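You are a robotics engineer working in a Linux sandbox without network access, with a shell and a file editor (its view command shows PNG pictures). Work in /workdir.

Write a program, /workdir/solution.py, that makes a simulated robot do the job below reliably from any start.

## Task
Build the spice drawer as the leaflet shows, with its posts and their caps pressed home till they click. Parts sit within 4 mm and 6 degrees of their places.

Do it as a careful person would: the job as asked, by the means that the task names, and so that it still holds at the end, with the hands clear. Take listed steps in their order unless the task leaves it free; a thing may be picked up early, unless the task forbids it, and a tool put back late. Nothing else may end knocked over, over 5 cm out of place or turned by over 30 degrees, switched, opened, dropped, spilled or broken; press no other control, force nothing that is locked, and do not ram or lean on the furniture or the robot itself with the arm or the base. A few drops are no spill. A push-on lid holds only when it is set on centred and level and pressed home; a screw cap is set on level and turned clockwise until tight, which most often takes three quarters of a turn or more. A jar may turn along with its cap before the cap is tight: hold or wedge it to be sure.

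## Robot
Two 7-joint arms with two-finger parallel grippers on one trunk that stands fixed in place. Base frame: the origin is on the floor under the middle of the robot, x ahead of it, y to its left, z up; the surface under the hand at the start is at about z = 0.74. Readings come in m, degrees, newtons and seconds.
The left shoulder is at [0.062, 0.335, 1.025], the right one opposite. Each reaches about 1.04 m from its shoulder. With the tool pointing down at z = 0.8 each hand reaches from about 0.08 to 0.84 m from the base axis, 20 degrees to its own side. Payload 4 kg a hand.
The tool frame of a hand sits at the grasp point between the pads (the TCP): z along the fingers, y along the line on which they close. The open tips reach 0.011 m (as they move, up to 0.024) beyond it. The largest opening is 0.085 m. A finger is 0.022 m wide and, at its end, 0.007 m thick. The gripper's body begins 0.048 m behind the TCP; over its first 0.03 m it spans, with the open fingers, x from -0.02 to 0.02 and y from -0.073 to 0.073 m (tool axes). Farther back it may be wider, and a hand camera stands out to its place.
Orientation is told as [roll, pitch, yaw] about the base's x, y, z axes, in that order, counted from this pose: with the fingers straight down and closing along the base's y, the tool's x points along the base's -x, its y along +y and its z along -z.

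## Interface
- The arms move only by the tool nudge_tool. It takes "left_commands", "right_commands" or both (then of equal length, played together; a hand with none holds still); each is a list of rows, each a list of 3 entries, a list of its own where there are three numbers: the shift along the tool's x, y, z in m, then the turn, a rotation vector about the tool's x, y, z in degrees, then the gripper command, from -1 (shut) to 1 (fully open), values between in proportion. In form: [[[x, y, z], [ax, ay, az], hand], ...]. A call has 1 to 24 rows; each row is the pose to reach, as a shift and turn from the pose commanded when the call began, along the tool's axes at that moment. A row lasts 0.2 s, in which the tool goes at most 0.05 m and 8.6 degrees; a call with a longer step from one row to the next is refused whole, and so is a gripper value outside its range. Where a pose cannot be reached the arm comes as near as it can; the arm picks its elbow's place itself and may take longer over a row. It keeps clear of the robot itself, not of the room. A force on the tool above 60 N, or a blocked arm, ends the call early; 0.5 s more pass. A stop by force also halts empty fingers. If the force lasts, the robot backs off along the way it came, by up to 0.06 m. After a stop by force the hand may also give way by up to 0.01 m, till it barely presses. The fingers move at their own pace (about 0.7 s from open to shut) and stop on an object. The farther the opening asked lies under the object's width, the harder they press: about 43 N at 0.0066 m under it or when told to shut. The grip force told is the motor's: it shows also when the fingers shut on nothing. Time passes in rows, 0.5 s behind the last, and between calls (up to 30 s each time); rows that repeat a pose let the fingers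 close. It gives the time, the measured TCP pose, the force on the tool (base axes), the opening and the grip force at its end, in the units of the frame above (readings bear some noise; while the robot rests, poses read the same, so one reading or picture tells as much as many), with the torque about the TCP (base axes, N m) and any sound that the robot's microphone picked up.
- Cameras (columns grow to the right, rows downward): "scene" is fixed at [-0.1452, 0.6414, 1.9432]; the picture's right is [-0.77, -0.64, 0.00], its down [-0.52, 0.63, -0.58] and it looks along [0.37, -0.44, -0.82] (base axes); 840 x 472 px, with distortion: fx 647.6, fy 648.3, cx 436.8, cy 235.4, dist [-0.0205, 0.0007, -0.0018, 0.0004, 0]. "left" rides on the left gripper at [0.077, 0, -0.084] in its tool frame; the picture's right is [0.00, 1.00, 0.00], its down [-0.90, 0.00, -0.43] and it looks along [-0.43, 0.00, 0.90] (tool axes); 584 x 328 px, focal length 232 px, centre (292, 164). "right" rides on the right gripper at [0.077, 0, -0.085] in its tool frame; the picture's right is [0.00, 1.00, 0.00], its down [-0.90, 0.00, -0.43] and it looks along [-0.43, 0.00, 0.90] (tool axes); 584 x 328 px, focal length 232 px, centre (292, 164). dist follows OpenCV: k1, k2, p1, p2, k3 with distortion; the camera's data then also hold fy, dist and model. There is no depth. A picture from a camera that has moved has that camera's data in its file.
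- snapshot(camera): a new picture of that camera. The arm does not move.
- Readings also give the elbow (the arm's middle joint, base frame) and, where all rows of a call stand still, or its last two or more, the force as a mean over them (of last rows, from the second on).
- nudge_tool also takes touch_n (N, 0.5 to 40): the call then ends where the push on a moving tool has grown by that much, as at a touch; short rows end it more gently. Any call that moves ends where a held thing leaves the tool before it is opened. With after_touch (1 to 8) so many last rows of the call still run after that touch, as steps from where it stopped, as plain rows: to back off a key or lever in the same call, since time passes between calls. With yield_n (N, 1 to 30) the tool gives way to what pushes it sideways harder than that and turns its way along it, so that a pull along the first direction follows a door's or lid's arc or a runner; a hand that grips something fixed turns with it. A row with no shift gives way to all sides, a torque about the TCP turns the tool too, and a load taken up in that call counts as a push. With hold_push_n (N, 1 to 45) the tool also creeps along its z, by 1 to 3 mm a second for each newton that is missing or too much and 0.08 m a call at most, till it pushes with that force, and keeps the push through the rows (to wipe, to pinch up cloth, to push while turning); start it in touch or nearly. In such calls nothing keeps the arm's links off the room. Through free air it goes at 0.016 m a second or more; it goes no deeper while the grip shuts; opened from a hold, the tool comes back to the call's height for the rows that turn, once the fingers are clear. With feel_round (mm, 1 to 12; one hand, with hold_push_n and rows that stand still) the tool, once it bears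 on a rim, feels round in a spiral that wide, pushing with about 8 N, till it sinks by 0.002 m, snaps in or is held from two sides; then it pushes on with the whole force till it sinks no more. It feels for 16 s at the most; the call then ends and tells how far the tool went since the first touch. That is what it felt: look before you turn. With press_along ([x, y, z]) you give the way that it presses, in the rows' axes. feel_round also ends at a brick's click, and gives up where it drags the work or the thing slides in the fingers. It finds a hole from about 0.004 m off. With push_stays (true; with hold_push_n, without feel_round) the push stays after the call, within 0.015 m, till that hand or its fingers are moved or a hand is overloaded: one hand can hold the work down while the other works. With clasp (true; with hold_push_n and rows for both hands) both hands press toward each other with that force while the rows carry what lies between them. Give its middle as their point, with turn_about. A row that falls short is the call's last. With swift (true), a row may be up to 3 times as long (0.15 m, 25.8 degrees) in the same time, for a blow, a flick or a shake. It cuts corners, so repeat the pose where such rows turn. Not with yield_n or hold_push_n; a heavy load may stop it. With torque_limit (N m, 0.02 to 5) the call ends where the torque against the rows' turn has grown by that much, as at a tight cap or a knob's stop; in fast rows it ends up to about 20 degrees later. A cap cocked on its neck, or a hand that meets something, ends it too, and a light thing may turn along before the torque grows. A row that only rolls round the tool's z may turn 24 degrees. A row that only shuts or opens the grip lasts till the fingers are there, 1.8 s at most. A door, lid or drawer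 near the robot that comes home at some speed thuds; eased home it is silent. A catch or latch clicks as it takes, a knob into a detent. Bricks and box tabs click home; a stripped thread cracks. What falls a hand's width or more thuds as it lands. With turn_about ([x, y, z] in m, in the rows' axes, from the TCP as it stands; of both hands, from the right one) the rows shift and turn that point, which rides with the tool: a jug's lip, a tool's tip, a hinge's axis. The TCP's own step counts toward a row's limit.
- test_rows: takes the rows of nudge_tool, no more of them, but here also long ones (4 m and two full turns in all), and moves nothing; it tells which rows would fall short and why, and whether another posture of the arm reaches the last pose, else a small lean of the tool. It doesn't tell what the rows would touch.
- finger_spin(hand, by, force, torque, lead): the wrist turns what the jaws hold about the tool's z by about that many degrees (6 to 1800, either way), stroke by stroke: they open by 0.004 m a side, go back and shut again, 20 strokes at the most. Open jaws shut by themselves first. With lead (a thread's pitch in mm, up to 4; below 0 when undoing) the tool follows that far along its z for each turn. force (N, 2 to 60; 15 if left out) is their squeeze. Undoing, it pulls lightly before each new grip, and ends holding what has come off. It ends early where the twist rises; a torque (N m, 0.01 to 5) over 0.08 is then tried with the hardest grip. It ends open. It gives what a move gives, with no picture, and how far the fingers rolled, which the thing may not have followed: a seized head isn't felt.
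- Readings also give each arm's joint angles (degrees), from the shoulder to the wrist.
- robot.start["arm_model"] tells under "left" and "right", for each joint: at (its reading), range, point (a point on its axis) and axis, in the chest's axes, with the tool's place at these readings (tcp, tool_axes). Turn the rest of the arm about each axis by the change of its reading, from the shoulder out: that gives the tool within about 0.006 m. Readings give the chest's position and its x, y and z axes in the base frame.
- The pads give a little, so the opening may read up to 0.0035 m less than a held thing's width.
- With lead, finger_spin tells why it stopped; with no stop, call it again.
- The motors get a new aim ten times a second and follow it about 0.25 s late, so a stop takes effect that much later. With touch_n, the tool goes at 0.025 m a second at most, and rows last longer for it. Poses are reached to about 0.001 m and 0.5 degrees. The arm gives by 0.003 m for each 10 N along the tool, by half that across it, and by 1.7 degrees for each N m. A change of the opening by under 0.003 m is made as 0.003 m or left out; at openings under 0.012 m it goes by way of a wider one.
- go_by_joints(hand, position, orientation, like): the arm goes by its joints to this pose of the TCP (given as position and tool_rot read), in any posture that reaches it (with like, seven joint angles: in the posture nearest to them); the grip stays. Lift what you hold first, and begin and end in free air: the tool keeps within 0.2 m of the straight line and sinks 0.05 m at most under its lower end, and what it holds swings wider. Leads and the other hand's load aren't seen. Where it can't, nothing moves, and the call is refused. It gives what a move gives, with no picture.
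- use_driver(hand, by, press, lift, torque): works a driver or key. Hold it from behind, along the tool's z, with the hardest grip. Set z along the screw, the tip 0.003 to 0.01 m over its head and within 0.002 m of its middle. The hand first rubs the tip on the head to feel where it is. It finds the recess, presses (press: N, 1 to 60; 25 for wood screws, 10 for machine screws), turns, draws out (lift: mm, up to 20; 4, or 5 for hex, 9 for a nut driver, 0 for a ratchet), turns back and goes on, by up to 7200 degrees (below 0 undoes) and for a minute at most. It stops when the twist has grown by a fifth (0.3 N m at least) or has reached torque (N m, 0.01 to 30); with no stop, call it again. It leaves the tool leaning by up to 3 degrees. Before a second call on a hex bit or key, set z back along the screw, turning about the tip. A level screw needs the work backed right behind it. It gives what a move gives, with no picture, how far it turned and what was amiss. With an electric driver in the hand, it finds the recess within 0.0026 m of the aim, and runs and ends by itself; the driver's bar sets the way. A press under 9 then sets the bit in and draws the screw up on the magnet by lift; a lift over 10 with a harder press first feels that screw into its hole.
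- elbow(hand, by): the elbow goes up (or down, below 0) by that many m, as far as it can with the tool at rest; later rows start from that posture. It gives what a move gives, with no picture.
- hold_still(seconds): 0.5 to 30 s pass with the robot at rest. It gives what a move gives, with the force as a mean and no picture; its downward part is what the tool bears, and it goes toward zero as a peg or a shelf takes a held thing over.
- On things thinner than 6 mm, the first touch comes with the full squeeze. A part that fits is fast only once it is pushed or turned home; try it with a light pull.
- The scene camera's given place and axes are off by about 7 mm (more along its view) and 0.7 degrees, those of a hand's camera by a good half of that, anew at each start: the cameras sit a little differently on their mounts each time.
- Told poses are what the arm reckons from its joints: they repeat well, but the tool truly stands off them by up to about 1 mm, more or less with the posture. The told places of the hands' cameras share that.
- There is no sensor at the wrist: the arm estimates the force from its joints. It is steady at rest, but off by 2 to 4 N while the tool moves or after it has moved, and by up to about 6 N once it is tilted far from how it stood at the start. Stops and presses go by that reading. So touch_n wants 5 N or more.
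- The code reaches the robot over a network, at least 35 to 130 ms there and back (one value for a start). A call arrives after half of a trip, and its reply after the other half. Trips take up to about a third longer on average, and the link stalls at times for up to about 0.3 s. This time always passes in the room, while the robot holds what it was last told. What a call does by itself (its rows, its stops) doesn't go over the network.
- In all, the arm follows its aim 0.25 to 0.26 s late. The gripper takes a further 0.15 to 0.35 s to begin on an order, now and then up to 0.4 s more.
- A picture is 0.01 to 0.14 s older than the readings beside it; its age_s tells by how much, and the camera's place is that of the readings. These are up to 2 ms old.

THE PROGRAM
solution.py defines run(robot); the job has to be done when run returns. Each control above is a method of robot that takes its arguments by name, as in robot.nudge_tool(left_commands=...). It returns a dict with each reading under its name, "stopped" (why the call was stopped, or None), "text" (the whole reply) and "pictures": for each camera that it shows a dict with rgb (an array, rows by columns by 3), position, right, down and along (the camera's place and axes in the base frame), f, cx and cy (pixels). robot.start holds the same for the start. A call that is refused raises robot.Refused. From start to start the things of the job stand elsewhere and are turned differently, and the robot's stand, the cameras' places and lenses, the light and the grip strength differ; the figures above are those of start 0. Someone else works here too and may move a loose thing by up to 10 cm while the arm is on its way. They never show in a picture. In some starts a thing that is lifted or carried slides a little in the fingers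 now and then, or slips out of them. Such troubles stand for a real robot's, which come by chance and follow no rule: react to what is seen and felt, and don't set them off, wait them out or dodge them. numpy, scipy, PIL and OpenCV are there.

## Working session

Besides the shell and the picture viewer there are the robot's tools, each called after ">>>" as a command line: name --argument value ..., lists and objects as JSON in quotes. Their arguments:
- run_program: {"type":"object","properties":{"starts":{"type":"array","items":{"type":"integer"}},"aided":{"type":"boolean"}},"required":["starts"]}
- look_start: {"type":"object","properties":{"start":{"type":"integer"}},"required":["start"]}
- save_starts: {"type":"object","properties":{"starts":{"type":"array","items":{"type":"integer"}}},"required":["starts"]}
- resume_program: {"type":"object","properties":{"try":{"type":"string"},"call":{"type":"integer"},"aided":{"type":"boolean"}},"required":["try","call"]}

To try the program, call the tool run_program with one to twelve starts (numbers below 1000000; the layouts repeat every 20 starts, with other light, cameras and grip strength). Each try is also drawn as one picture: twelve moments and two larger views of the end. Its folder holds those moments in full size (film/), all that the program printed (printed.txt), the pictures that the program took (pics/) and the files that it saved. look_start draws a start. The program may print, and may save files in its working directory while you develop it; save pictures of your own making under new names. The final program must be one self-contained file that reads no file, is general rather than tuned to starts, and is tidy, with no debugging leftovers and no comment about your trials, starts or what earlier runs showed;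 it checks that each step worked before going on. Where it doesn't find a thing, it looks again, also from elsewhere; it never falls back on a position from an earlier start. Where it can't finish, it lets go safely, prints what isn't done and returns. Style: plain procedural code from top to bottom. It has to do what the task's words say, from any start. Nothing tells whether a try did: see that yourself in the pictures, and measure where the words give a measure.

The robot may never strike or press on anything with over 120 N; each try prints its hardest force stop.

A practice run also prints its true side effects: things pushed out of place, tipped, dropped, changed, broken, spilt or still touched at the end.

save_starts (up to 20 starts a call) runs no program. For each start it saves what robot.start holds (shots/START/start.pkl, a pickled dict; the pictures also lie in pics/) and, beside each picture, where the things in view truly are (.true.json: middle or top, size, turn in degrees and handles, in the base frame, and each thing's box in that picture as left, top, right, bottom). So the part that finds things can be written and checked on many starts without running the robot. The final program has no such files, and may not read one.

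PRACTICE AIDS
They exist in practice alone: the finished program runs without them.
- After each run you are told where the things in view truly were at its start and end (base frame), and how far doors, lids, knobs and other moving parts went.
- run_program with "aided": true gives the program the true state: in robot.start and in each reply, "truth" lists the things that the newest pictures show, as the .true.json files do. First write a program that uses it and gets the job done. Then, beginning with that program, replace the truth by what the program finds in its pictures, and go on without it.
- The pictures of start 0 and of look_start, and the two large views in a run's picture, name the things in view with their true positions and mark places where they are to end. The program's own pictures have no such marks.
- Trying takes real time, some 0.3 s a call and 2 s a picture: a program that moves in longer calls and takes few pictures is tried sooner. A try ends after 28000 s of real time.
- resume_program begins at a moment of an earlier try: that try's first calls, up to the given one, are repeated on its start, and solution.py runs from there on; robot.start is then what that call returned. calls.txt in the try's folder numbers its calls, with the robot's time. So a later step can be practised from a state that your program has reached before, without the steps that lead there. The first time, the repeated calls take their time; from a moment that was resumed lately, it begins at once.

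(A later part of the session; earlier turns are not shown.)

>>> run_program --starts '[63,64,65,66,67,68,69,70,71,72,73,74]' --aided true

```text
start 63: the program ran to its end; ended at 1081 s after 684 calls; force stops 0; side effects: none; picture: runs/014_start63/film.png
truly, at the start (base frame, m): drawer bottom middle [0.527, 0.099, 0.751], turned -90.0 degrees; drawer front middle [0.515, 0.317, 0.777], turned 0.0 degrees; drawer back middle [0.515, 0.378, 0.777], turned -180.0 degrees; drawer side middle [0.595, -0.115, 0.777], turned 0.0 degrees; long rail middle [0.456, 0.648, 0.747], turned 46.0 degrees; short rail middle [0.329, 0.194, 0.747], turned -94.0 degrees; drawer side middle [0.595, -0.16, 0.777], turned 0.0 degrees; long rail middle [0.56, 0.491, 0.747], turned -177.0 degrees; short rail middle [0.342, 0.015, 0.747], turned -112.0 degrees; short divider middle [0.595, -0.205, 0.773], turned 0.0 degrees; short divider middle [0.595, -0.25, 0.773], turned 0.0 degrees; short divider middle [0.571, -0.332, 0.769], turned -10.0 degrees; long divider middle [0.515, 0.43, 0.773], turned 0.0 degrees; corner post middle [0.455, -0.12, 0.796], turned -90.0 degrees; corner post middle [0.455, -0.18, 0.796], turned -90.0 degrees; corner post middle [0.455, -0.24, 0.796], turned -90.0 degrees
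truly, at the end (base frame, m): drawer bottom middle [0.527, 0.099, 0.751], turned -90.0 degrees; drawer front middle [0.434, 0.1, 0.792], turned -90.0 degrees; drawer back middle [0.61, 0.099, 0.792], turned 90.0 degrees; drawer side middle [0.528, -0.038, 0.792], turned 0.0 degrees; long rail middle [0.544, 0.608, 0.747], turned 46.0 degrees; short rail middle [0.329, 0.194, 0.747], turned -94.0 degrees; drawer side middle [0.527, 0.234, 0.792], turned 0.0 degrees; long rail middle [0.612, 0.098, 0.832], turned -90.0 degrees; short rail middle [0.342, 0.015, 0.747], turned -112.0 degrees; short divider middle [0.528, 0.099, 0.788], turned 0.0 degrees; short divider middle [0.528, 0.034, 0.788], turned 0.0 degrees; short divider middle [0.527, 0.164, 0.788], turned 0.0 degrees; long divider middle [0.527, 0.099, 0.788], turned 90.0 degrees; corner post middle [0.613, 0.235, 0.799], turned -90.0 degrees; corner post middle [0.441, 0.235, 0.799], turned -90.0 degrees; corner post middle [0.441, -0.037, 0.799], turned -90.0 degrees
FAILED Trouble('stuck at long rail') 14

start 64: the program ran to its end; ended at 972 s after 614 calls; force stops 0; side effects: none; picture: runs/014_start64/film.png
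truly, at the start (base frame, m): drawer bottom middle [0.535, -0.05, 0.751], turned -90.0 degrees; drawer front middle [0.515, 0.168, 0.777], turned 0.0 degrees; drawer back middle [0.515, 0.228, 0.777], turned -180.0 degrees; drawer side middle [0.588, -0.233, 0.773], turned 1.0 degrees; long rail middle [0.478, 0.353, 0.747], turned 16.0 degrees; short rail middle [0.359, 0.041, 0.747], turned -88.0 degrees; drawer side middle [0.587, -0.31, 0.777], turned 0.0 degrees; long rail middle [0.469, 0.462, 0.747], turned -168.0 degrees; short rail middle [0.409, -0.001, 0.747], turned 90.0 degrees; short divider middle [0.595, -0.355, 0.773], turned 0.0 degrees; short divider middle [0.595, -0.4, 0.773], turned 0.0 degrees; short divider middle [0.595, -0.445, 0.773], turned 0.0 degrees; long divider middle [0.515, 0.28, 0.773], turned 0.0 degrees; corner post middle [0.455, -0.27, 0.796], turned -90.0 degrees; corner post middle [0.455, -0.33, 0.796], turned -90.0 degrees; corner post middle [0.455, -0.39, 0.796], turned -90.0 degrees
truly, at the end (base frame, m): drawer bottom middle [0.535, -0.05, 0.751], turned -90.0 degrees; drawer front middle [0.442, -0.05, 0.792], turned -90.0 degrees; drawer back middle [0.619, -0.05, 0.792], turned 90.0 degrees; drawer side middle [0.536, 0.087, 0.792], turned 0.0 degrees; long rail middle [0.478, 0.353, 0.747], turned 16.0 degrees; short rail middle [0.359, 0.041, 0.747], turned -88.0 degrees; drawer side middle [0.535, -0.185, 0.792], turned 0.0 degrees; long rail middle [0.469, 0.462, 0.747], turned -168.0 degrees; short rail middle [0.695, 0.429, 0.747], turned 134.0 degrees; short divider middle [0.536, -0.05, 0.788], turned 0.0 degrees; short divider middle [0.535, -0.115, 0.788], turned 0.0 degrees; short divider middle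 [0.536, 0.016, 0.788], turned 0.0 degrees; long divider middle [0.513, 0.249, 0.791], turned -9.0 degrees; corner post middle [0.621, 0.086, 0.799], turned -90.0 degrees; corner post middle [0.449, 0.086, 0.799], turned -90.0 degrees; corner post middle [0.621, -0.186, 0.799], turned -90.0 degrees
FAILED Trouble('stuck at long divider') 12

start 65: the program ran to its end; ended at 462 s after 243 calls; force stops 0; side effects: sd post3 is still touched; picture: runs/014_start65/film.png
truly, at the start (base frame, m): drawer bottom middle [0.659, 0.016, 0.751], turned 2.0 degrees; drawer front middle [0.615, 0.168, 0.777], turned 0.0 degrees; drawer back middle [0.615, 0.228, 0.777], turned -180.0 degrees; drawer side middle [0.695, -0.265, 0.777], turned 0.0 degrees; long rail middle [0.615, 0.335, 0.747], turned 0.0 degrees; short rail middle [0.451, 0.202, 0.747], turned -94.0 degrees; drawer side middle [0.695, -0.31, 0.777], turned 0.0 degrees; long rail middle [0.655, 0.472, 0.747], turned 1.0 degrees; short rail middle [0.439, -0.182, 0.747], turned -83.0 degrees; short divider middle [0.695, -0.355, 0.773], turned 0.0 degrees; short divider middle [0.695, -0.4, 0.773], turned 0.0 degrees; short divider middle [0.695, -0.445, 0.773], turned 0.0 degrees; long divider middle [0.615, 0.28, 0.773], turned 0.0 degrees; corner post middle [0.555, -0.27, 0.796], turned -90.0 degrees; corner post middle [0.555, -0.33, 0.796], turned -90.0 degrees; corner post middle [0.555, -0.39, 0.796], turned -90.0 degrees
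truly, at the end (base frame, m): drawer bottom middle [1.044, -0.483, 0.748], turned 90.0 degrees; drawer front middle [0.612, 0.167, 0.777], turned 0.0 degrees; drawer back middle [0.615, 0.228, 0.777], turned -180.0 degrees; drawer side middle [0.695, -0.265, 0.777], turned 0.0 degrees; long rail middle [0.615, 0.335, 0.747], turned 0.0 degrees; short rail middle [0.451, 0.202, 0.747], turned -94.0 degrees; drawer side middle [0.695, -0.31, 0.777], turned 0.0 degrees; long rail middle [0.655, 0.472, 0.747], turned 1.0 degrees; short rail middle [0.435, -0.181, 0.747], turned -85.0 degrees; short divider middle [0.695, -0.355, 0.773], turned 0.0 degrees; short divider middle [0.695, -0.4, 0.773], turned 0.0 degrees; short divider middle [0.695, -0.445, 0.773], turned 0.0 degrees; long divider middle [0.615, 0.28, 0.773], turned 0.0 degrees; corner post middle [0.464, -0.251, 0.752], turned -4.0 degrees; corner post middle [0.793, 0.107, 0.923], turned -178.0 degrees; post cap middle [0.663, -0.551, 0.747], turned 169.0 degrees
FAILED RuntimeError('still holding') 2

start 66: the program ran to its end; ended at 1580 s after 1069 calls; force stops 0; side effects: none; picture: runs/014_start66/film.png
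truly, at the start (base frame, m): drawer bottom middle [0.679, 0.061, 0.751], turned 77.0 degrees; drawer front middle [0.615, 0.267, 0.777], turned 0.0 degrees; drawer back middle [0.615, 0.328, 0.777], turned -180.0 degrees; drawer side middle [0.69, -0.141, 0.773], turned 3.0 degrees; long rail middle [0.632, 0.435, 0.747], turned 1.0 degrees; short rail middle [0.45, 0.139, 0.747], turned 83.0 degrees; drawer side middle [0.695, -0.21, 0.777], turned 0.0 degrees; long rail middle [0.538, 0.594, 0.747], turned -54.0 degrees; short rail middle [0.474, -0.053, 0.747], turned -89.0 degrees; short divider middle [0.695, -0.255, 0.773], turned 0.0 degrees; short divider middle [0.695, -0.3, 0.773], turned 0.0 degrees; short divider middle [0.787, -0.368, 0.769], turned 21.0 degrees; long divider middle [0.615, 0.38, 0.773], turned 0.0 degrees; corner post middle [0.555, -0.17, 0.796], turned -90.0 degrees; corner post middle [0.555, -0.23, 0.796], turned -90.0 degrees; corner post middle [0.555, -0.29, 0.796], turned -90.0 degrees
truly, at the end (base frame, m): drawer bottom middle [0.644, 0.058, 0.751], turned 75.0 degrees; drawer front middle [0.554, 0.084, 0.792], turned -105.0 degrees; drawer back middle [0.724, 0.037, 0.792], turned 75.0 degrees; drawer side middle [0.608, -0.072, 0.792], turned -15.0 degrees; long rail middle [0.726, 0.036, 0.832], turned -105.0 degrees; short rail middle [0.68, 0.19, 0.832], turned 165.0 degrees; drawer side middle [0.68, 0.19, 0.792], turned -15.0 degrees; long rail middle [0.561, 0.081, 0.832], turned -105.0 degrees; short rail middle [0.608, -0.072, 0.832], turned 165.0 degrees; short divider middle [0.627, -0.003, 0.788], turned -15.0 degrees; short divider middle [0.644, 0.059, 0.788], turned -15.0 degrees; short divider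 middle [0.662, 0.122, 0.788], turned -16.0 degrees; long divider middle [0.645, 0.06, 0.788], turned 75.0 degrees; corner post middle [0.763, 0.166, 0.799], turned -16.0 degrees; corner post middle [0.69, -0.096, 0.799], turned -105.0 degrees; corner post middle [0.524, -0.05, 0.799], turned -105.0 degrees
DONE 21

start 67: the program ran to its end; ended at 1406 s after 930 calls; force stops 0; side effects: none; picture: runs/014_start67/film.png
truly, at the start (base frame, m): drawer bottom middle [0.535, -0.1, 0.751], turned -90.0 degrees; drawer front middle [0.515, 0.117, 0.777], turned 0.0 degrees; drawer back middle [0.515, 0.178, 0.777], turned -180.0 degrees; drawer side middle [0.595, -0.315, 0.777], turned 0.0 degrees; long rail middle [0.594, 0.273, 0.747], turned -6.0 degrees; short rail middle [0.342, -0.119, 0.747], turned -99.0 degrees; drawer side middle [0.595, -0.36, 0.777], turned 0.0 degrees; long rail middle [0.58, 0.372, 0.747], turned 10.0 degrees; short rail middle [0.396, -0.17, 0.747], turned -85.0 degrees; short divider middle [0.595, -0.405, 0.773], turned 0.0 degrees; short divider middle [0.595, -0.45, 0.773], turned 0.0 degrees; short divider middle [0.554, -0.541, 0.769], turned 3.0 degrees; long divider middle [0.515, 0.23, 0.773], turned 0.0 degrees; corner post middle [0.455, -0.32, 0.796], turned -90.0 degrees; corner post middle [0.455, -0.38, 0.796], turned -90.0 degrees; corner post middle [0.455, -0.44, 0.796], turned -90.0 degrees
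truly, at the end (base frame, m): drawer bottom middle [0.535, -0.1, 0.751], turned -90.0 degrees; drawer front middle [0.442, -0.1, 0.792], turned -90.0 degrees; drawer back middle [0.619, -0.099, 0.792], turned 90.0 degrees; drawer side middle [0.535, -0.235, 0.792], turned 0.0 degrees; long rail middle [0.449, -0.101, 0.832], turned -90.0 degrees; short rail middle [0.536, -0.237, 0.832], turned 0.0 degrees; drawer side middle [0.535, 0.036, 0.792], turned 0.0 degrees; long rail middle [0.621, -0.099, 0.832], turned -90.0 degrees; short rail middle [0.536, 0.037, 0.832], turned 180.0 degrees; short divider middle [0.535, -0.099, 0.788], turned 0.0 degrees; short divider middle [0.536, -0.034, 0.788], turned 0.0 degrees; short divider middle [0.535, -0.164, 0.788], turned 0.0 degrees; long divider middle [0.535, -0.099, 0.788], turned 90.0 degrees; corner post middle [0.621, -0.236, 0.799], turned -90.0 degrees; corner post middle [0.449, 0.036, 0.799], turned -90.0 degrees; corner post middle [0.621, 0.036, 0.799], turned -90.0 degrees
DONE 21

start 68: the program ran to its end; ended at 1498 s after 937 calls; force stops 0; side effects: none; picture: runs/014_start68/film.png
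truly, at the start (base frame, m): drawer bottom middle [0.537, -0.002, 0.751], turned -90.0 degrees; drawer front middle [0.629, 0.502, 0.773], turned 167.0 degrees; drawer back middle [0.515, 0.278, 0.777], turned -180.0 degrees; drawer side middle [0.595, -0.215, 0.777], turned 0.0 degrees; long rail middle [0.53, 0.38, 0.747], turned -3.0 degrees; short rail middle [0.356, 0.222, 0.747], turned -87.0 degrees; drawer side middle [0.595, -0.26, 0.777], turned 0.0 degrees; long rail middle [0.56, 0.426, 0.747], turned 1.0 degrees; short rail middle [0.349, 0.035, 0.747], turned -114.0 degrees; short divider middle [0.595, -0.305, 0.773], turned 0.0 degrees; short divider middle [0.595, -0.35, 0.773], turned 0.0 degrees; short divider middle [0.595, -0.395, 0.773], turned 0.0 degrees; long divider middle [0.515, 0.33, 0.773], turned 0.0 degrees; corner post middle [0.455, -0.22, 0.796], turned -90.0 degrees; corner post middle [0.455, -0.28, 0.796], turned -90.0 degrees; corner post middle [0.455, -0.34, 0.796], turned -90.0 degrees
truly, at the end (base frame, m): drawer bottom middle [0.537, -0.002, 0.751], turned -90.0 degrees; drawer front middle [0.443, -0.001, 0.792], turned -90.0 degrees; drawer back middle [0.62, -0.001, 0.792], turned 90.0 degrees; long rail middle [0.451, -0.002, 0.832], turned -90.0 degrees; short rail middle [0.537, -0.137, 0.832], turned 0.0 degrees; drawer side middle [0.537, 0.135, 0.792], turned 0.0 degrees; long rail middle [0.623, -0.002, 0.832], turned -90.0 degrees; short rail middle [0.537, 0.134, 0.832], turned 180.0 degrees; short divider middle [0.536, -0.066, 0.788], turned 0.0 degrees; short divider middle [0.536, -0.001, 0.788], turned 0.0 degrees; short divider middle [0.536, 0.063, 0.788], turned 0.0 degrees; long divider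 middle [0.536, -0.001, 0.788], turned -90.0 degrees; corner post middle [0.623, 0.134, 0.799], turned -90.0 degrees; corner post middle [0.451, -0.138, 0.799], turned -90.0 degrees; corner post middle [0.623, -0.138, 0.799], turned -90.0 degrees; corner post middle [0.451, 0.134, 0.799], turned -90.0 degrees
DONE 21

start 69: the program ran to its end; ended at 200 s after 98 calls; force stops 0; side effects: none; picture: runs/014_start69/film.png
truly, at the start (base frame, m): drawer bottom middle [0.635, 0.0, 0.751], turned -90.0 degrees; drawer front middle [0.615, 0.218, 0.777], turned 0.0 degrees; drawer back middle [0.615, 0.278, 0.777], turned -180.0 degrees; drawer side middle [0.699, -0.186, 0.773], turned -2.0 degrees; long rail middle [0.628, 0.426, 0.747], turned -8.0 degrees; short rail middle [0.502, 0.091, 0.747], turned -90.0 degrees; drawer side middle [0.695, -0.26, 0.777], turned 0.0 degrees; long rail middle [0.575, 0.553, 0.747], turned -13.0 degrees; short rail middle [0.475, -0.118, 0.747], turned -65.0 degrees; short divider middle [0.695, -0.305, 0.773], turned 0.0 degrees; short divider middle [0.695, -0.35, 0.773], turned 0.0 degrees; short divider middle [0.695, -0.395, 0.773], turned 0.0 degrees; long divider middle [0.615, 0.33, 0.773], turned 0.0 degrees; corner post middle [0.555, -0.22, 0.796], turned -90.0 degrees; corner post middle [0.555, -0.28, 0.796], turned -90.0 degrees; corner post middle [0.555, -0.34, 0.796], turned -90.0 degrees
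truly, at the end (base frame, m): drawer bottom middle [0.635, 0.0, 0.751], turned -90.0 degrees; drawer front middle [0.615, 0.218, 0.777], turned 0.0 degrees; drawer back middle [0.615, 0.278, 0.777], turned -180.0 degrees; drawer side middle [0.699, -0.186, 0.773], turned -2.0 degrees; long rail middle [0.628, 0.426, 0.747], turned -8.0 degrees; short rail middle [0.494, 0.004, 0.747], turned -89.0 degrees; drawer side middle [0.695, -0.26, 0.777], turned 0.0 degrees; long rail middle [0.575, 0.553, 0.747], turned -13.0 degrees; short rail middle [0.475, -0.118, 0.747], turned -65.0 degrees; short divider middle [0.695, -0.305, 0.773], turned 0.0 degrees; short divider middle [0.695, -0.35, 0.773], turned 0.0 degrees; short divider middle [0.695, -0.395, 0.773], turned 0.0 degrees; long divider middle [0.615, 0.33, 0.773], turned 0.0 degrees; corner post middle [0.555, -0.22, 0.796], turned -90.0 degrees; corner post middle [0.555, -0.28, 0.796], turned -90.0 degrees; corner post middle [0.555, -0.34, 0.796], turned -90.0 degrees
FAILED Trouble('the short rail is not where it was') 1

start 70: the program ran to its end; ended at 1348 s after 913 calls; force stops 0; side effects: none; picture: runs/014_start70/film.png
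truly, at the start (base frame, m): drawer bottom middle [0.535, 0.0, 0.751], turned -90.0 degrees; drawer front middle [0.515, 0.217, 0.777], turned 0.0 degrees; drawer back middle [0.515, 0.278, 0.777], turned -180.0 degrees; drawer side middle [0.595, -0.215, 0.777], turned 0.0 degrees; long rail middle [0.501, 0.375, 0.747], turned -2.0 degrees; short rail middle [0.335, 0.134, 0.747], turned 87.0 degrees; drawer side middle [0.595, -0.26, 0.777], turned 0.0 degrees; long rail middle [0.509, 0.529, 0.747], turned -136.0 degrees; short rail middle [0.352, -0.107, 0.747], turned 92.0 degrees; short divider middle [0.6, -0.305, 0.773], turned -1.0 degrees; short divider middle [0.595, -0.35, 0.773], turned 0.0 degrees; short divider middle [0.595, -0.395, 0.773], turned 0.0 degrees; long divider middle [0.515, 0.33, 0.773], turned 0.0 degrees; corner post middle [0.455, -0.22, 0.796], turned -90.0 degrees; corner post middle [0.455, -0.28, 0.796], turned -90.0 degrees; corner post middle [0.455, -0.34, 0.796], turned -90.0 degrees
truly, at the end (base frame, m): drawer bottom middle [0.535, 0.0, 0.751], turned -90.0 degrees; drawer front middle [0.442, 0.0, 0.792], turned -90.0 degrees; drawer back middle [0.619, 0.001, 0.792], turned 90.0 degrees; drawer side middle [0.535, -0.136, 0.792], turned 0.0 degrees; long rail middle [0.449, -0.001, 0.832], turned -90.0 degrees; short rail middle [0.536, 0.136, 0.832], turned 0.0 degrees; drawer side middle [0.536, 0.136, 0.792], turned 0.0 degrees; long rail middle [0.621, 0.0, 0.832], turned -90.0 degrees; short rail middle [0.535, -0.136, 0.832], turned 180.0 degrees; short divider middle [0.536, 0.065, 0.788], turned 0.0 degrees; short divider middle [0.535, 0.0, 0.788], turned 0.0 degrees; short divider middle [0.535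, -0.065, 0.788], turned 0.0 degrees; long divider middle [0.535, -0.001, 0.788], turned -90.0 degrees; corner post middle [0.449, 0.136, 0.799], turned -90.0 degrees; corner post middle [0.449, -0.136, 0.799], turned -90.0 degrees; corner post middle [0.621, 0.136, 0.799], turned -90.0 degrees
DONE 21

start 71: the program ran to its end; ended at 1105 s after 740 calls; force stops 0; side effects: sd rail0 is still touched; picture: runs/014_start71/film.png
truly, at the start (base frame, m): drawer bottom middle [0.688, -0.031, 0.751], turned -82.0 degrees; drawer front middle [0.615, 0.168, 0.777], turned 0.0 degrees; drawer back middle [0.615, 0.228, 0.777], turned -180.0 degrees; drawer side middle [0.695, -0.265, 0.777], turned 0.0 degrees; long rail middle [0.654, 0.362, 0.747], turned -4.0 degrees; short rail middle [0.473, 0.043, 0.747], turned -122.0 degrees; drawer side middle [0.695, -0.235, 0.773], turned 0.0 degrees; long rail middle [0.656, 0.461, 0.747], turned 167.0 degrees; short rail middle [0.481, -0.159, 0.747], turned -82.0 degrees; short divider middle [0.695, -0.355, 0.773], turned 0.0 degrees; short divider middle [0.695, -0.4, 0.773], turned 0.0 degrees; short divider middle [0.695, -0.445, 0.773], turned 0.0 degrees; long divider middle [0.615, 0.28, 0.773], turned 0.0 degrees; corner post middle [0.555, -0.27, 0.796], turned -90.0 degrees; corner post middle [0.555, -0.33, 0.796], turned -90.0 degrees; corner post middle [0.555, -0.39, 0.796], turned -90.0 degrees
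truly, at the end (base frame, m): drawer bottom middle [0.682, -0.084, 0.751], turned -90.0 degrees; drawer front middle [0.588, -0.085, 0.792], turned -90.0 degrees; drawer back middle [0.765, -0.084, 0.792], turned 90.0 degrees; drawer side middle [0.683, -0.22, 0.792], turned 0.0 degrees; long rail middle [0.774, -0.017, 0.877], turned -82.0 degrees; short rail middle [0.473, 0.043, 0.747], turned -122.0 degrees; drawer side middle [0.68, 0.053, 0.792], turned 0.0 degrees; long rail middle [0.656, 0.461, 0.747], turned 167.0 degrees; short rail middle [0.481, -0.159, 0.747], turned -82.0 degrees; short divider middle [0.682, -0.085, 0.788], turned 0.0 degrees; short divider middle [0.68, -0.02, 0.788], turned 0.0 degrees; short divider middle [0.683, -0.15, 0.788], turned 0.0 degrees; long divider middle [0.682, -0.085, 0.788], turned -89.0 degrees; corner post middle [0.768, -0.219, 0.799], turned -179.0 degrees; corner post middle [0.595, 0.052, 0.799], turned -90.0 degrees; corner post middle [0.767, 0.053, 0.799], turned -180.0 degrees
FAILED RuntimeError('still holding') 13

start 72: the program ran to its end; ended at 1410 s after 911 calls; force stops 0; side effects: none; picture: runs/014_start72/film.png
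truly, at the start (base frame, m): drawer bottom middle [0.635, -0.05, 0.751], turned -90.0 degrees; drawer front middle [0.615, 0.168, 0.777], turned 0.0 degrees; drawer back middle [0.615, 0.228, 0.777], turned -180.0 degrees; drawer side middle [0.695, -0.265, 0.777], turned 0.0 degrees; long rail middle [0.622, 0.33, 0.747], turned 2.0 degrees; short rail middle [0.477, -0.021, 0.747], turned -80.0 degrees; drawer side middle [0.702, -0.309, 0.777], turned 0.0 degrees; long rail middle [0.722, 0.427, 0.747], turned 1.0 degrees; short rail middle [0.453, -0.276, 0.747], turned 101.0 degrees; short divider middle [0.695, -0.355, 0.773], turned 0.0 degrees; short divider middle [0.695, -0.4, 0.773], turned 0.0 degrees; short divider middle [0.695, -0.445, 0.773], turned 0.0 degrees; long divider middle [0.615, 0.28, 0.773], turned 0.0 degrees; corner post middle [0.555, -0.27, 0.796], turned -90.0 degrees; corner post middle [0.555, -0.33, 0.796], turned -90.0 degrees; corner post middle [0.555, -0.39, 0.796], turned -90.0 degrees
truly, at the end (base frame, m): drawer bottom middle [0.635, -0.05, 0.751], turned -90.0 degrees; drawer front middle [0.542, -0.049, 0.792], turned -90.0 degrees; drawer back middle [0.719, -0.05, 0.792], turned 90.0 degrees; drawer side middle [0.635, 0.086, 0.792], turned 0.0 degrees; long rail middle [0.549, -0.05, 0.832], turned -90.0 degrees; short rail middle [0.636, -0.185, 0.832], turned 0.0 degrees; drawer side middle [0.635, -0.185, 0.792], turned 0.0 degrees; long rail middle [0.721, -0.05, 0.832], turned -90.0 degrees; short rail middle [0.635, 0.087, 0.832], turned 180.0 degrees; short divider middle [0.636, -0.05, 0.788], turned 0.0 degrees; short divider middle [0.636, -0.115, 0.788], turned 0.0 degrees; short divider middle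 [0.636, 0.015, 0.788], turned 0.0 degrees; long divider middle [0.636, -0.05, 0.788], turned 90.0 degrees; corner post middle [0.721, 0.086, 0.799], turned -90.0 degrees; corner post middle [0.549, -0.186, 0.799], turned -90.0 degrees; corner post middle [0.721, -0.186, 0.799], turned -90.0 degrees
DONE 21

start 73: the program ran to its end; ended at 1418 s after 924 calls; force stops 0; side effects: none; picture: runs/014_start73/film.png
truly, at the start (base frame, m): drawer bottom middle [0.581, 0.051, 0.751], turned 87.0 degrees; drawer front middle [0.515, 0.267, 0.777], turned 0.0 degrees; drawer back middle [0.515, 0.328, 0.777], turned -180.0 degrees; drawer side middle [0.601, -0.142, 0.773], turned -2.0 degrees; long rail middle [0.538, 0.443, 0.747], turned -4.0 degrees; short rail middle [0.364, 0.073, 0.747], turned -103.0 degrees; drawer side middle [0.595, -0.21, 0.777], turned 0.0 degrees; long rail middle [0.556, 0.517, 0.747], turned -8.0 degrees; short rail middle [0.346, -0.103, 0.747], turned -81.0 degrees; short divider middle [0.595, -0.255, 0.773], turned 0.0 degrees; short divider middle [0.595, -0.3, 0.773], turned 0.0 degrees; short divider middle [0.595, -0.345, 0.773], turned 0.0 degrees; long divider middle [0.515, 0.38, 0.773], turned 0.0 degrees; corner post middle [0.455, -0.17, 0.796], turned -90.0 degrees; corner post middle [0.455, -0.23, 0.796], turned -90.0 degrees; corner post middle [0.455, -0.29, 0.796], turned -90.0 degrees
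truly, at the end (base frame, m): drawer bottom middle [0.581, 0.051, 0.751], turned 87.0 degrees; drawer front middle [0.488, 0.056, 0.792], turned -93.0 degrees; drawer back middle [0.665, 0.047, 0.792], turned 87.0 degrees; drawer side middle [0.589, 0.186, 0.792], turned -3.0 degrees; long rail middle [0.495, 0.055, 0.832], turned -93.0 degrees; short rail middle [0.573, -0.084, 0.832], turned 177.0 degrees; drawer side middle [0.573, -0.084, 0.792], turned -3.0 degrees; long rail middle [0.667, 0.046, 0.832], turned -93.0 degrees; short rail middle [0.589, 0.186, 0.832], turned -3.0 degrees; short divider middle [0.585, 0.116, 0.788], turned -3.0 degrees; short divider middle [0.581, 0.051, 0.788], turned -3.0 degrees; short divider middle [0.577, -0.014, 0.788], turned -3.0 degrees; long divider middle [0.581, 0.05, 0.788], turned 87.0 degrees; corner post middle [0.659, -0.09, 0.799], turned -93.0 degrees; corner post middle [0.487, -0.08, 0.799], turned -93.0 degrees; corner post middle [0.675, 0.182, 0.799], turned -93.0 degrees
DONE 21

start 74: the program ran to its end; ended at 1252 s after 795 calls; force stops 0; side effects: none; picture: runs/014_start74/film.png
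truly, at the start (base frame, m): drawer bottom middle [0.537, -0.003, 0.751], turned 16.0 degrees; drawer front middle [0.515, 0.217, 0.777], turned 0.0 degrees; drawer back middle [0.515, 0.278, 0.777], turned -180.0 degrees; drawer side middle [0.58, -0.188, 0.773], turned -4.0 degrees; long rail middle [0.472, 0.382, 0.747], turned 12.0 degrees; short rail middle [0.335, 0.07, 0.747], turned -91.0 degrees; drawer side middle [0.595, -0.26, 0.777], turned 0.0 degrees; long rail middle [0.619, 0.498, 0.747], turned 176.0 degrees; short rail middle [0.332, -0.185, 0.747], turned 95.0 degrees; short divider middle [0.595, -0.305, 0.773], turned 0.0 degrees; short divider middle [0.595, -0.35, 0.773], turned 0.0 degrees; short divider middle [0.595, -0.395, 0.773], turned 0.0 degrees; long divider middle [0.515, 0.33, 0.773], turned 0.0 degrees; corner post middle [0.455, -0.22, 0.796], turned -90.0 degrees; corner post middle [0.455, -0.28, 0.796], turned -90.0 degrees; corner post middle [0.455, -0.34, 0.796], turned -90.0 degrees
truly, at the end (base frame, m): drawer bottom middle [0.537, -0.003, 0.751], turned 16.0 degrees; drawer front middle [0.511, 0.086, 0.792], turned -164.0 degrees; drawer back middle [0.56, -0.084, 0.792], turned 16.0 degrees; drawer side middle [0.668, 0.034, 0.792], turned -74.0 degrees; long rail middle [0.56, -0.085, 0.832], turned 16.0 degrees; short rail middle [0.335, 0.07, 0.747], turned -91.0 degrees; drawer side middle [0.407, -0.04, 0.792], turned -74.0 degrees; long rail middle [0.607, 0.256, 0.769], turned -175.0 degrees; short rail middle [0.332, -0.185, 0.747], turned 95.0 degrees; short divider middle [0.475, -0.021, 0.788], turned -74.0 degrees; short divider middle [0.537, -0.003, 0.788], turned -74.0 degrees; short divider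 middle [0.6, 0.014, 0.788], turned -74.0 degrees; long divider middle [0.537, -0.003, 0.788], turned 16.0 degrees; corner post middle [0.692, -0.049, 0.799], turned -74.0 degrees; corner post middle [0.645, 0.117, 0.799], turned -74.0 degrees; corner post middle [0.383, 0.043, 0.799], turned -74.0 degrees
FAILED Trouble('stuck at long rail') 14
```

```bash
cd /workdir; ls; wc -l src/*.py dbg.py; cat src/a_models.py src/b_arm.py
```

```text
a.txt
b.txt
build.py
cal0.py
cal_0_left.pkl
cal_0_right.pkl
ck_356.pkl
core.py
dbg.py
ex1.py
ex2.py
ex3.py
kin0.py
lg.py
lib0.py
mkck.py
mkres.py
mont.py
o.png
o1.png
off.py
pics
runs
shots
solution.py
src
start0
summ.py
t1.py
t10.py
t11.py
t2.py
t20.py
t21.py
t22.py
t23.py
t24.py
t25.py
t26.py
t26a.py
t26b.py
t27.py
t3.py
t3b.py
t4.py
t5.py
t6.py
t7.py
t8.py
t9.py
tools.py
v
vis0.py
  205 src/a_models.py
  160 src/b_arm.py
  206 src/c_vision.py
  239 src/d_finding.py
  295 src/e_planning.py
  291 src/f_handling.py
  132 src/g_main.py
   48 dbg.py
 1576 total
"""Build the spice drawer of the leaflet.

Both hand cameras are calibrated on the drawer's bottom, the parts are found by fitting
their edges to the pictures, and each part is looked at again before it is gripped, in the
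fingers, and in its place. Poses are 4x4 matrices in the base frame, in metres.
"""
from itertools import product
from types import SimpleNamespace

import cv2
import numpy as np
from scipy.spatial.transform import Rotation

MM = 0.001
HANDS = ("left", "right")
OTHER = {"left": "right", "right": "left"}
SIDE = {"left": 1, "right": -1}

world = SimpleNamespace(last_view={})  # all that is known about the robot and the table; filled by run


# ---------------------------------------------------------------- poses


def pose(position=(0, 0, 0), turn=(0, 0, 0)):
    """A pose from a position and a rotation vector in degrees."""
    result = np.eye(4)
    result[:3, :3] = Rotation.from_rotvec(np.array(turn, float), degrees=True).as_matrix()
    result[:3, 3] = position
    return result


def flat_pose(x, y, z, yaw=0.0):
    return pose((x, y, z), (0, 0, yaw))


def tool_pose(position, heading, tilt):
    """The camera sits on the side of heading; the fingers lean that way by tilt."""
    result = pose(position, (0, 0, heading)) @ pose(turn=(0, -tilt, 0))
    return result @ np.diag([1.0, -1.0, -1.0, 1.0])


def shifted(start, shift):
    result = start.copy()
    result[:3, 3] += shift
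    return result


def raised(start, height):
    return shifted(start, (0, 0, height))


def inverse(of):
    return np.linalg.inv(of)


def middle_of(part):
    return transform(part.place, (part.shape.low + part.shape.high) / 2)


def transform(by, points):
    return points @ by[:3, :3].T + by[:3, 3]


def turn_of(matrix):
    return Rotation.from_matrix(matrix[:3, :3]).as_rotvec(degrees=True)


def yaw_of(matrix):
    return np.degrees(np.arctan2(matrix[1, 0], matrix[0, 0]))


def heading_of(tool):
    return np.degrees(np.arctan2(tool[0, 1], -tool[1, 1]))


def gap_between(first, second):
    """Distance and angle between two poses."""
    step = inverse(first) @ second
    return np.linalg.norm(step[:3, 3]), np.linalg.norm(turn_of(step))


# ---------------------------------------------------------------- shapes
# A shape is a set of boxes (low corner, high corner) and points along its edges. A part's
# frame has x along its length and z up, with the origin in the middle of its seat.


def box(x, y, z):
    """A box from three spans in mm; a single number is a half width."""
    spans = [(-span, span) if np.isscalar(span) else sorted(span) for span in (x, y, z)]
    return np.array(spans, float).T * MM


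def box_distance(points, boxes):
    """Signed distance of each point to each box."""
    beyond = np.maximum(boxes[:, 0] - points[:, None], points[:, None] - boxes[:, 1])
    return np.linalg.norm(np.maximum(beyond, 0), axis=2) + np.minimum(beyond.max(axis=2), 0)


def box_edges(boxes, count):
    """Points on all edges of the boxes, and the edges' directions."""
    points, directions = [], []
    for corners, axis, first, second in product(boxes, range(3), (0, 1), (0, 1)):
        shares = count(corners[1, axis] - corners[0, axis])
        line = np.empty((len(shares), 3))
        line[:, axis] = corners[0, axis] + shares * (corners[1, axis] - corners[0, axis])
        line[:, axis - 1] = corners[first, axis - 1]
        line[:, axis - 2] = corners[second, axis - 2]
        points.append(line)
        directions.append(np.tile(np.eye(3)[axis], (len(line), 1)))
    return np.vstack(points), np.vstack(directions)


def shares_for_seeing(length):
    count = int(np.ceil(1.2 * np.sqrt(length / MM))) * (length > 2 * MM)
    return (np.arange(count) + 1) / (count + 1)


def shares_for_touching(length):
    return np.linspace(0, 1, int(length / (5 * MM)) + 2)


def make_shape(boxes, hull=None, holes=()):
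    """The boxes give edges and hide things; the hull is what can be hit."""
    solid = np.array(boxes)
    points, directions = box_edges(solid, shares_for_seeing)
    across = np.roll(directions, 1, axis=1), np.roll(directions, 2, axis=1)
    filled = sum(box_distance(points + 0.2 * MM * (a * across[0] + b * across[1]), solid).min(1) < 0
                 for a, b in product((-1, 1), repeat=2))
    points, directions = points[filled == 1], directions[filled == 1]
    if holes:
        rims, rim_directions = box_edges(holes, shares_for_seeing)
        top = rims[:, 2] > -0.1 * MM
        points = np.vstack([points, rims[top]])
        directions = np.vstack([directions, rim_directions[top]])
    hull = solid if hull is None else np.array(hull)
    return SimpleNamespace(boxes=solid, points=points, directions=directions, hull=hull,
                           outline=box_edges(hull, shares_for_touching)[0],
                           low=hull[:, 0].min(0), high=hull[:, 1].max(0))


HOLE_X, HOLE_Y, PITCH = 136, 86, 65
CORNERS = list(product((-1, 1), repeat=2))
RIBS = [box((x + 3 * side, x + 7.5 * side), (3, 8), (0, 58))
        for x in (-PITCH, 0, PITCH) for side in (-1, 1)]
RIB_HULLS = [box((x - 10, x + 10), (3, 8), (0, 62)) for x in (-PITCH, 0, PITCH)]
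LONG_WALL = box(130, 3, (0, 66))
HANDLE = box(38, (-23, -3), (32, 42))

SHAPES = {
    "bottom": make_shape(
        [box(152, 102, (-16, 0))],
        holes=[box((a * HOLE_X - 6.35, a * HOLE_X + 6.35), (b * HOLE_Y - 6.35, b * HOLE_Y + 6.35),
                   (-14, 0)) for a, b in CORNERS]),
    "post": make_shape(
        [box((3.6 * a, 12 * a), (3.6 * b, 12 * b), (0, 90.5)) for a, b in CORNERS]
        + [box((4.9 * a, 10.7 * a), (4.9 * b, 10.7 * b), (90.5, 92)) for a, b in CORNERS]
        + [box(6, 6, (-11, 0)), box(2.8, 2.8, (0, 92))],
        hull=[box(12, 12, (0, 92)), box(6, 6, (-12, 0))]),
    "front": make_shape([LONG_WALL, *RIBS], hull=[LONG_WALL, *RIB_HULLS, HANDLE]),
    "back": make_shape([LONG_WALL, *RIBS], hull=[LONG_WALL, *RIB_HULLS]),
    "side": make_shape([box(80, 3, (0, 66))]),
    "short divider": make_shape(
        [box((3, 82), 2.5, (0, 58)), box((-82, -3), 2.5, (0, 58)), box(3, 2.5, (0, 29))],
        hull=[box(82, 2.5, (0, 58))]),
    "long divider": make_shape(
        [box(131.5, 2.5, (29, 58))]
        + [box((a * start, a * end), 2.5, (0, 29))
           for a in (-1, 1) for start, end in ((3, PITCH - 3), (PITCH + 3, 131.5))],
        hull=[box(131.5, 2.5, (0, 58))]),
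    "long rail": make_shape(
        [box(122, 7, (0, 14)), box((122, 130), 3, (0, 14)), box((-130, -122), 3, (0, 14))]),
    "short rail": make_shape(
        [box(72, 7, (0, 14)), box((72, 80), 3, (0, 14)), box((-80, -72), 3, (0, 14))]),
    "cap": make_shape([box(15.35, 15.35, (0, 14))]),
}

FINGER_HALF_WIDTH = 11 * MM
CAMERA_IN_TOOL = np.array([77, 0, -85]) * MM
CAMERA_VIEW = np.array([-0.43, 0, 0.903])


def finger_reach(opening):
    """How far the finger tips reach beyond the TCP."""
    return np.sqrt((57 * MM) ** 2 - (opening / 2 - 5.5 * MM) ** 2) - 32.7 * MM


def hand_boxes(opening):
    """The hand in its tool frame; the first two boxes are the pads."""
    half, tip = opening / 2 / MM, finger_reach(opening) / MM
    fingers = [(11, half, half + 7, tip, tip - 38),
               (12, half + 2, half + 13, tip - 6, tip - 38),
               (18, half, half + 31, tip - 39, tip - 58),
               (20, 0.3 * half + 2, 0.7 * half + 46, tip - 56, tip - 75),
               (20, 0, 0.3 * half + 63, tip - 72, -100)]
    return np.array(
        [box(width, (side * inner, side * outer), (low, high))
         for width, inner, outer, low, high in fingers for side in (-1, 1)]
        + [box(20, 42, (-100, -48)), box(39, 42, (-200, -98)), box((-61, -30), 18, (-119, -79)),
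           box((58, 108), 22, (-116, -80)), box((30, 100), 46, (-170, -105)),
           box(55, 55, (-330, -200))])


def debug(*what):
    print("%6.1f" % world.reading["time"], *(each if isinstance(each, (str, bool)) else np.round(each, 3) for each in what))


# ---------------------------------------------------------------- the arms

TOOL_AT_ZERO = np.diag([-1.0, 1.0, -1.0])
JOINT_SIGNS = {"left": np.array([-1, 1, 1, 1, 1, 1, 1]), "right": np.array([1, 1, -1, 1, -1, 1, -1])}
JOINT_LOW = np.array([-150, 5, -150, 10, -150, 15, -162])
JOINT_HIGH = np.array([150, 115, 150, 141, 150, 112, 162])
SWIVELS = np.arange(-20, 81, 10)
WIDE_OPEN = 85 * MM
SHUT = 0.0


class Trouble(Exception):
    """A step did not go as planned; the caller looks again and tries anew."""


def take_reply(reply):
    world.reading = reply
    world.clicked = world.clicked or any(
        "heard" in line and ("snap" in line or "click" in line) for line in reply["text"].split("\n"))
    return reply


def measured(hand):
    result = np.eye(4)
    turn = Rotation.from_euler("xyz", world.reading[hand + "_tool_rot"], degrees=True)
    result[:3, :3] = turn.as_matrix() @ TOOL_AT_ZERO
    result[:3, 3] = world.reading[hand + "_position"]
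    return result


def opening_of(hand):
    return world.reading[hand + "_gripper_width"]


def force_on(hand):
    return np.array(world.reading[hand + "_force"])


def arm_geometry(start, hand):
    """Shoulder, and the lengths of upper arm, forearm and hand."""
    model = start["arm_model"][hand]
    points = np.array([*model["point"], model["tcp"]])
    shoulder = np.array(start["chest position"]) + [points[0, 0], points[0, 1], points[1, 2]]
    return shoulder, np.linalg.norm(points[[3, 5, 7]] - points[[1, 3, 5]], axis=1)


def postures(hand, tool):
    """Joint angles for a tool pose at several places of the elbow, and how strained each is."""
    shoulder, (upper, fore, palm) = world.arms[hand]
    axis = tool[:3, 3] - palm * tool[:3, 2] - shoulder
    span = np.linalg.norm(axis)
    if not 0.26 < span < upper + fore - 0.006:
        return np.zeros((1, 7)), np.array([np.inf])
    axis /= span
    along = (upper ** 2 - fore ** 2 + span ** 2) / (2 * span)
    up = np.array([0, 0, 1]) - axis * axis[2]
    up /= np.linalg.norm(up)
    swivel = np.radians(SWIVELS)[:, None]
    elbow = along * axis + np.sqrt(upper ** 2 - along ** 2) * (
        np.cos(swivel) * up + np.sin(swivel) * np.cross(up, axis) * SIDE[hand])
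    links = elbow / upper, (span * axis - elbow) / fore
    hinge = np.cross(*links)
    hinge /= np.linalg.norm(hinge, axis=1, keepdims=True)
    frames = [np.stack([np.cross(hinge, link), hinge, link], axis=2) for link in links]
    wrist = frames[1].transpose(0, 2, 1) @ tool[:3, :3] @ np.diag([-1, -1, 1])
    bend = np.degrees(np.arccos((links[0] * links[1]).sum(1)))
    joints = np.column_stack([ball_angles(frames[0]), bend, ball_angles(wrist)])
    excess = np.maximum(JOINT_LOW - joints, joints - JOINT_HIGH)
    strain = ((SWIVELS - 25) / 60) ** 2 + ((np.maximum(excess + 20, 0) / 20) ** 2).sum(1)
    return joints * JOINT_SIGNS[hand], np.where(excess.max(1) > 0, np.inf, strain)


def ball_angles(frames):
    """The z-y-z angles of rotation matrices."""
    return np.degrees(np.column_stack([np.arctan2(frames[:, 1, 2], frames[:, 0, 2]),
                                       np.arccos(np.clip(frames[:, 2, 2], -1, 1)),
                                       np.arctan2(frames[:, 2, 1], -frames[:, 2, 0])]))


def strain_at(hand, tool):
    return postures(hand, tool)[1].min()


def follow(hand, path, touch=None):
    """Run the tool through these poses. Tells whether it went all the way."""
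    grip = float(np.clip(2 * world.asked[hand] / WIDE_OPEN - 1, -1, 1))
    options = {"touch_n": touch} if touch else {}
    for first in range(0, len(path), 24):
        start, poses = world.aim[hand], path[first:first + 24]
        steps = [inverse(start) @ goal for goal in poses]
        rows = [[step[:3, 3].tolist(), turn_of(step).tolist(), grip] for step in steps]
        reply = take_reply(world.robot.nudge_tool(**{hand + "_commands": rows}, **options))
        if "on the row's line" in (reply["stopped"] or ""):
            line = poses[-1][:3, 3] - start[:3, 3]
            share = (measured(hand)[:3, 3] - start[:3, 3]) @ line / max(line @ line, 1e-12)
            world.aim[hand] = shifted(poses[-1], (share - 1) * line)
            return False
        if reply["stopped"] or "out of reach" in reply["text"]:
            world.aim[hand] = measured(hand)
            return False
        world.aim[hand] = poses[-1]
    return True


def line_to(start, goal, step):
    distance, angle = gap_between(start, goal)
    count = max(1, int(np.ceil(max(distance / step, angle / 7.5))))
    turn = turn_of(inverse(start) @ goal)
    return [shifted(start @ pose(turn=turn * share), (goal[:3, 3] - start[:3, 3]) * share)
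            for share in np.arange(1, count + 1) / count]


def move(hand, goal, step=0.035, touch=None):
    return follow(hand, line_to(world.aim[hand], goal, step), touch)


def set_fingers(hand, opening):
    world.asked[hand] = opening
    follow(hand, [world.aim[hand]])


def go_by_joints(hand, goal, joints):
    turn = Rotation.from_matrix(goal[:3, :3] @ TOOL_AT_ZERO).as_euler("xyz", degrees=True)
    try:
        reply = take_reply(world.robot.go_by_joints(
            hand=hand, position=goal[:3, 3].tolist(), orientation=turn.tolist(), like=joints.tolist()))
    except world.robot.Refused:
        return False
    world.aim[hand] = measured(hand) if reply["stopped"] else goal
    return not reply["stopped"]


def route(hand, start, goal):
    """Even steps from start to goal, turning the way round that suits the arm best."""
    turn = (heading_of(goal) - heading_of(start)) % 360
    routes = []
    for swing in (turn, turn - 360):
        lean = turn_of(inverse(start) @ pose(turn=(0, 0, -swing)) @ goal)
        shift = goal[:3, 3] - start[:3, 3]
        count = int(max(np.linalg.norm(shift) / 0.2, abs(swing) / 40, np.linalg.norm(lean) / 40)) + 1
        steps = [pose(turn=(0, 0, swing * share)) @ start @ pose(turn=lean * share)
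                 for share in np.arange(1, count + 1) / count]
        for index, step in enumerate(steps, 1):
            step[:3, 3] = start[:3, 3] + shift * index / count
        strains = np.minimum([strain_at(hand, step) for step in steps], 20)
        routes.append((strains.max() + abs(swing) / 360, steps))
    return min(routes, key=lambda entry: entry[0])[1]


def travel(hand, goal):
    """Go through free air, in a good posture all the way."""
    for step in route(hand, world.aim[hand], goal):
        joints, strains = postures(hand, step)
        if np.isfinite(strains.min()) and not go_by_joints(hand, step, joints[strains.argmin()]):
            if world.reading["stopped"]:
                raise Trouble(world.reading["stopped"])
    if gap_between(world.aim[hand], goal)[0] > MM and not move(hand, goal):
        raise Trouble("a place is out of reach")
```

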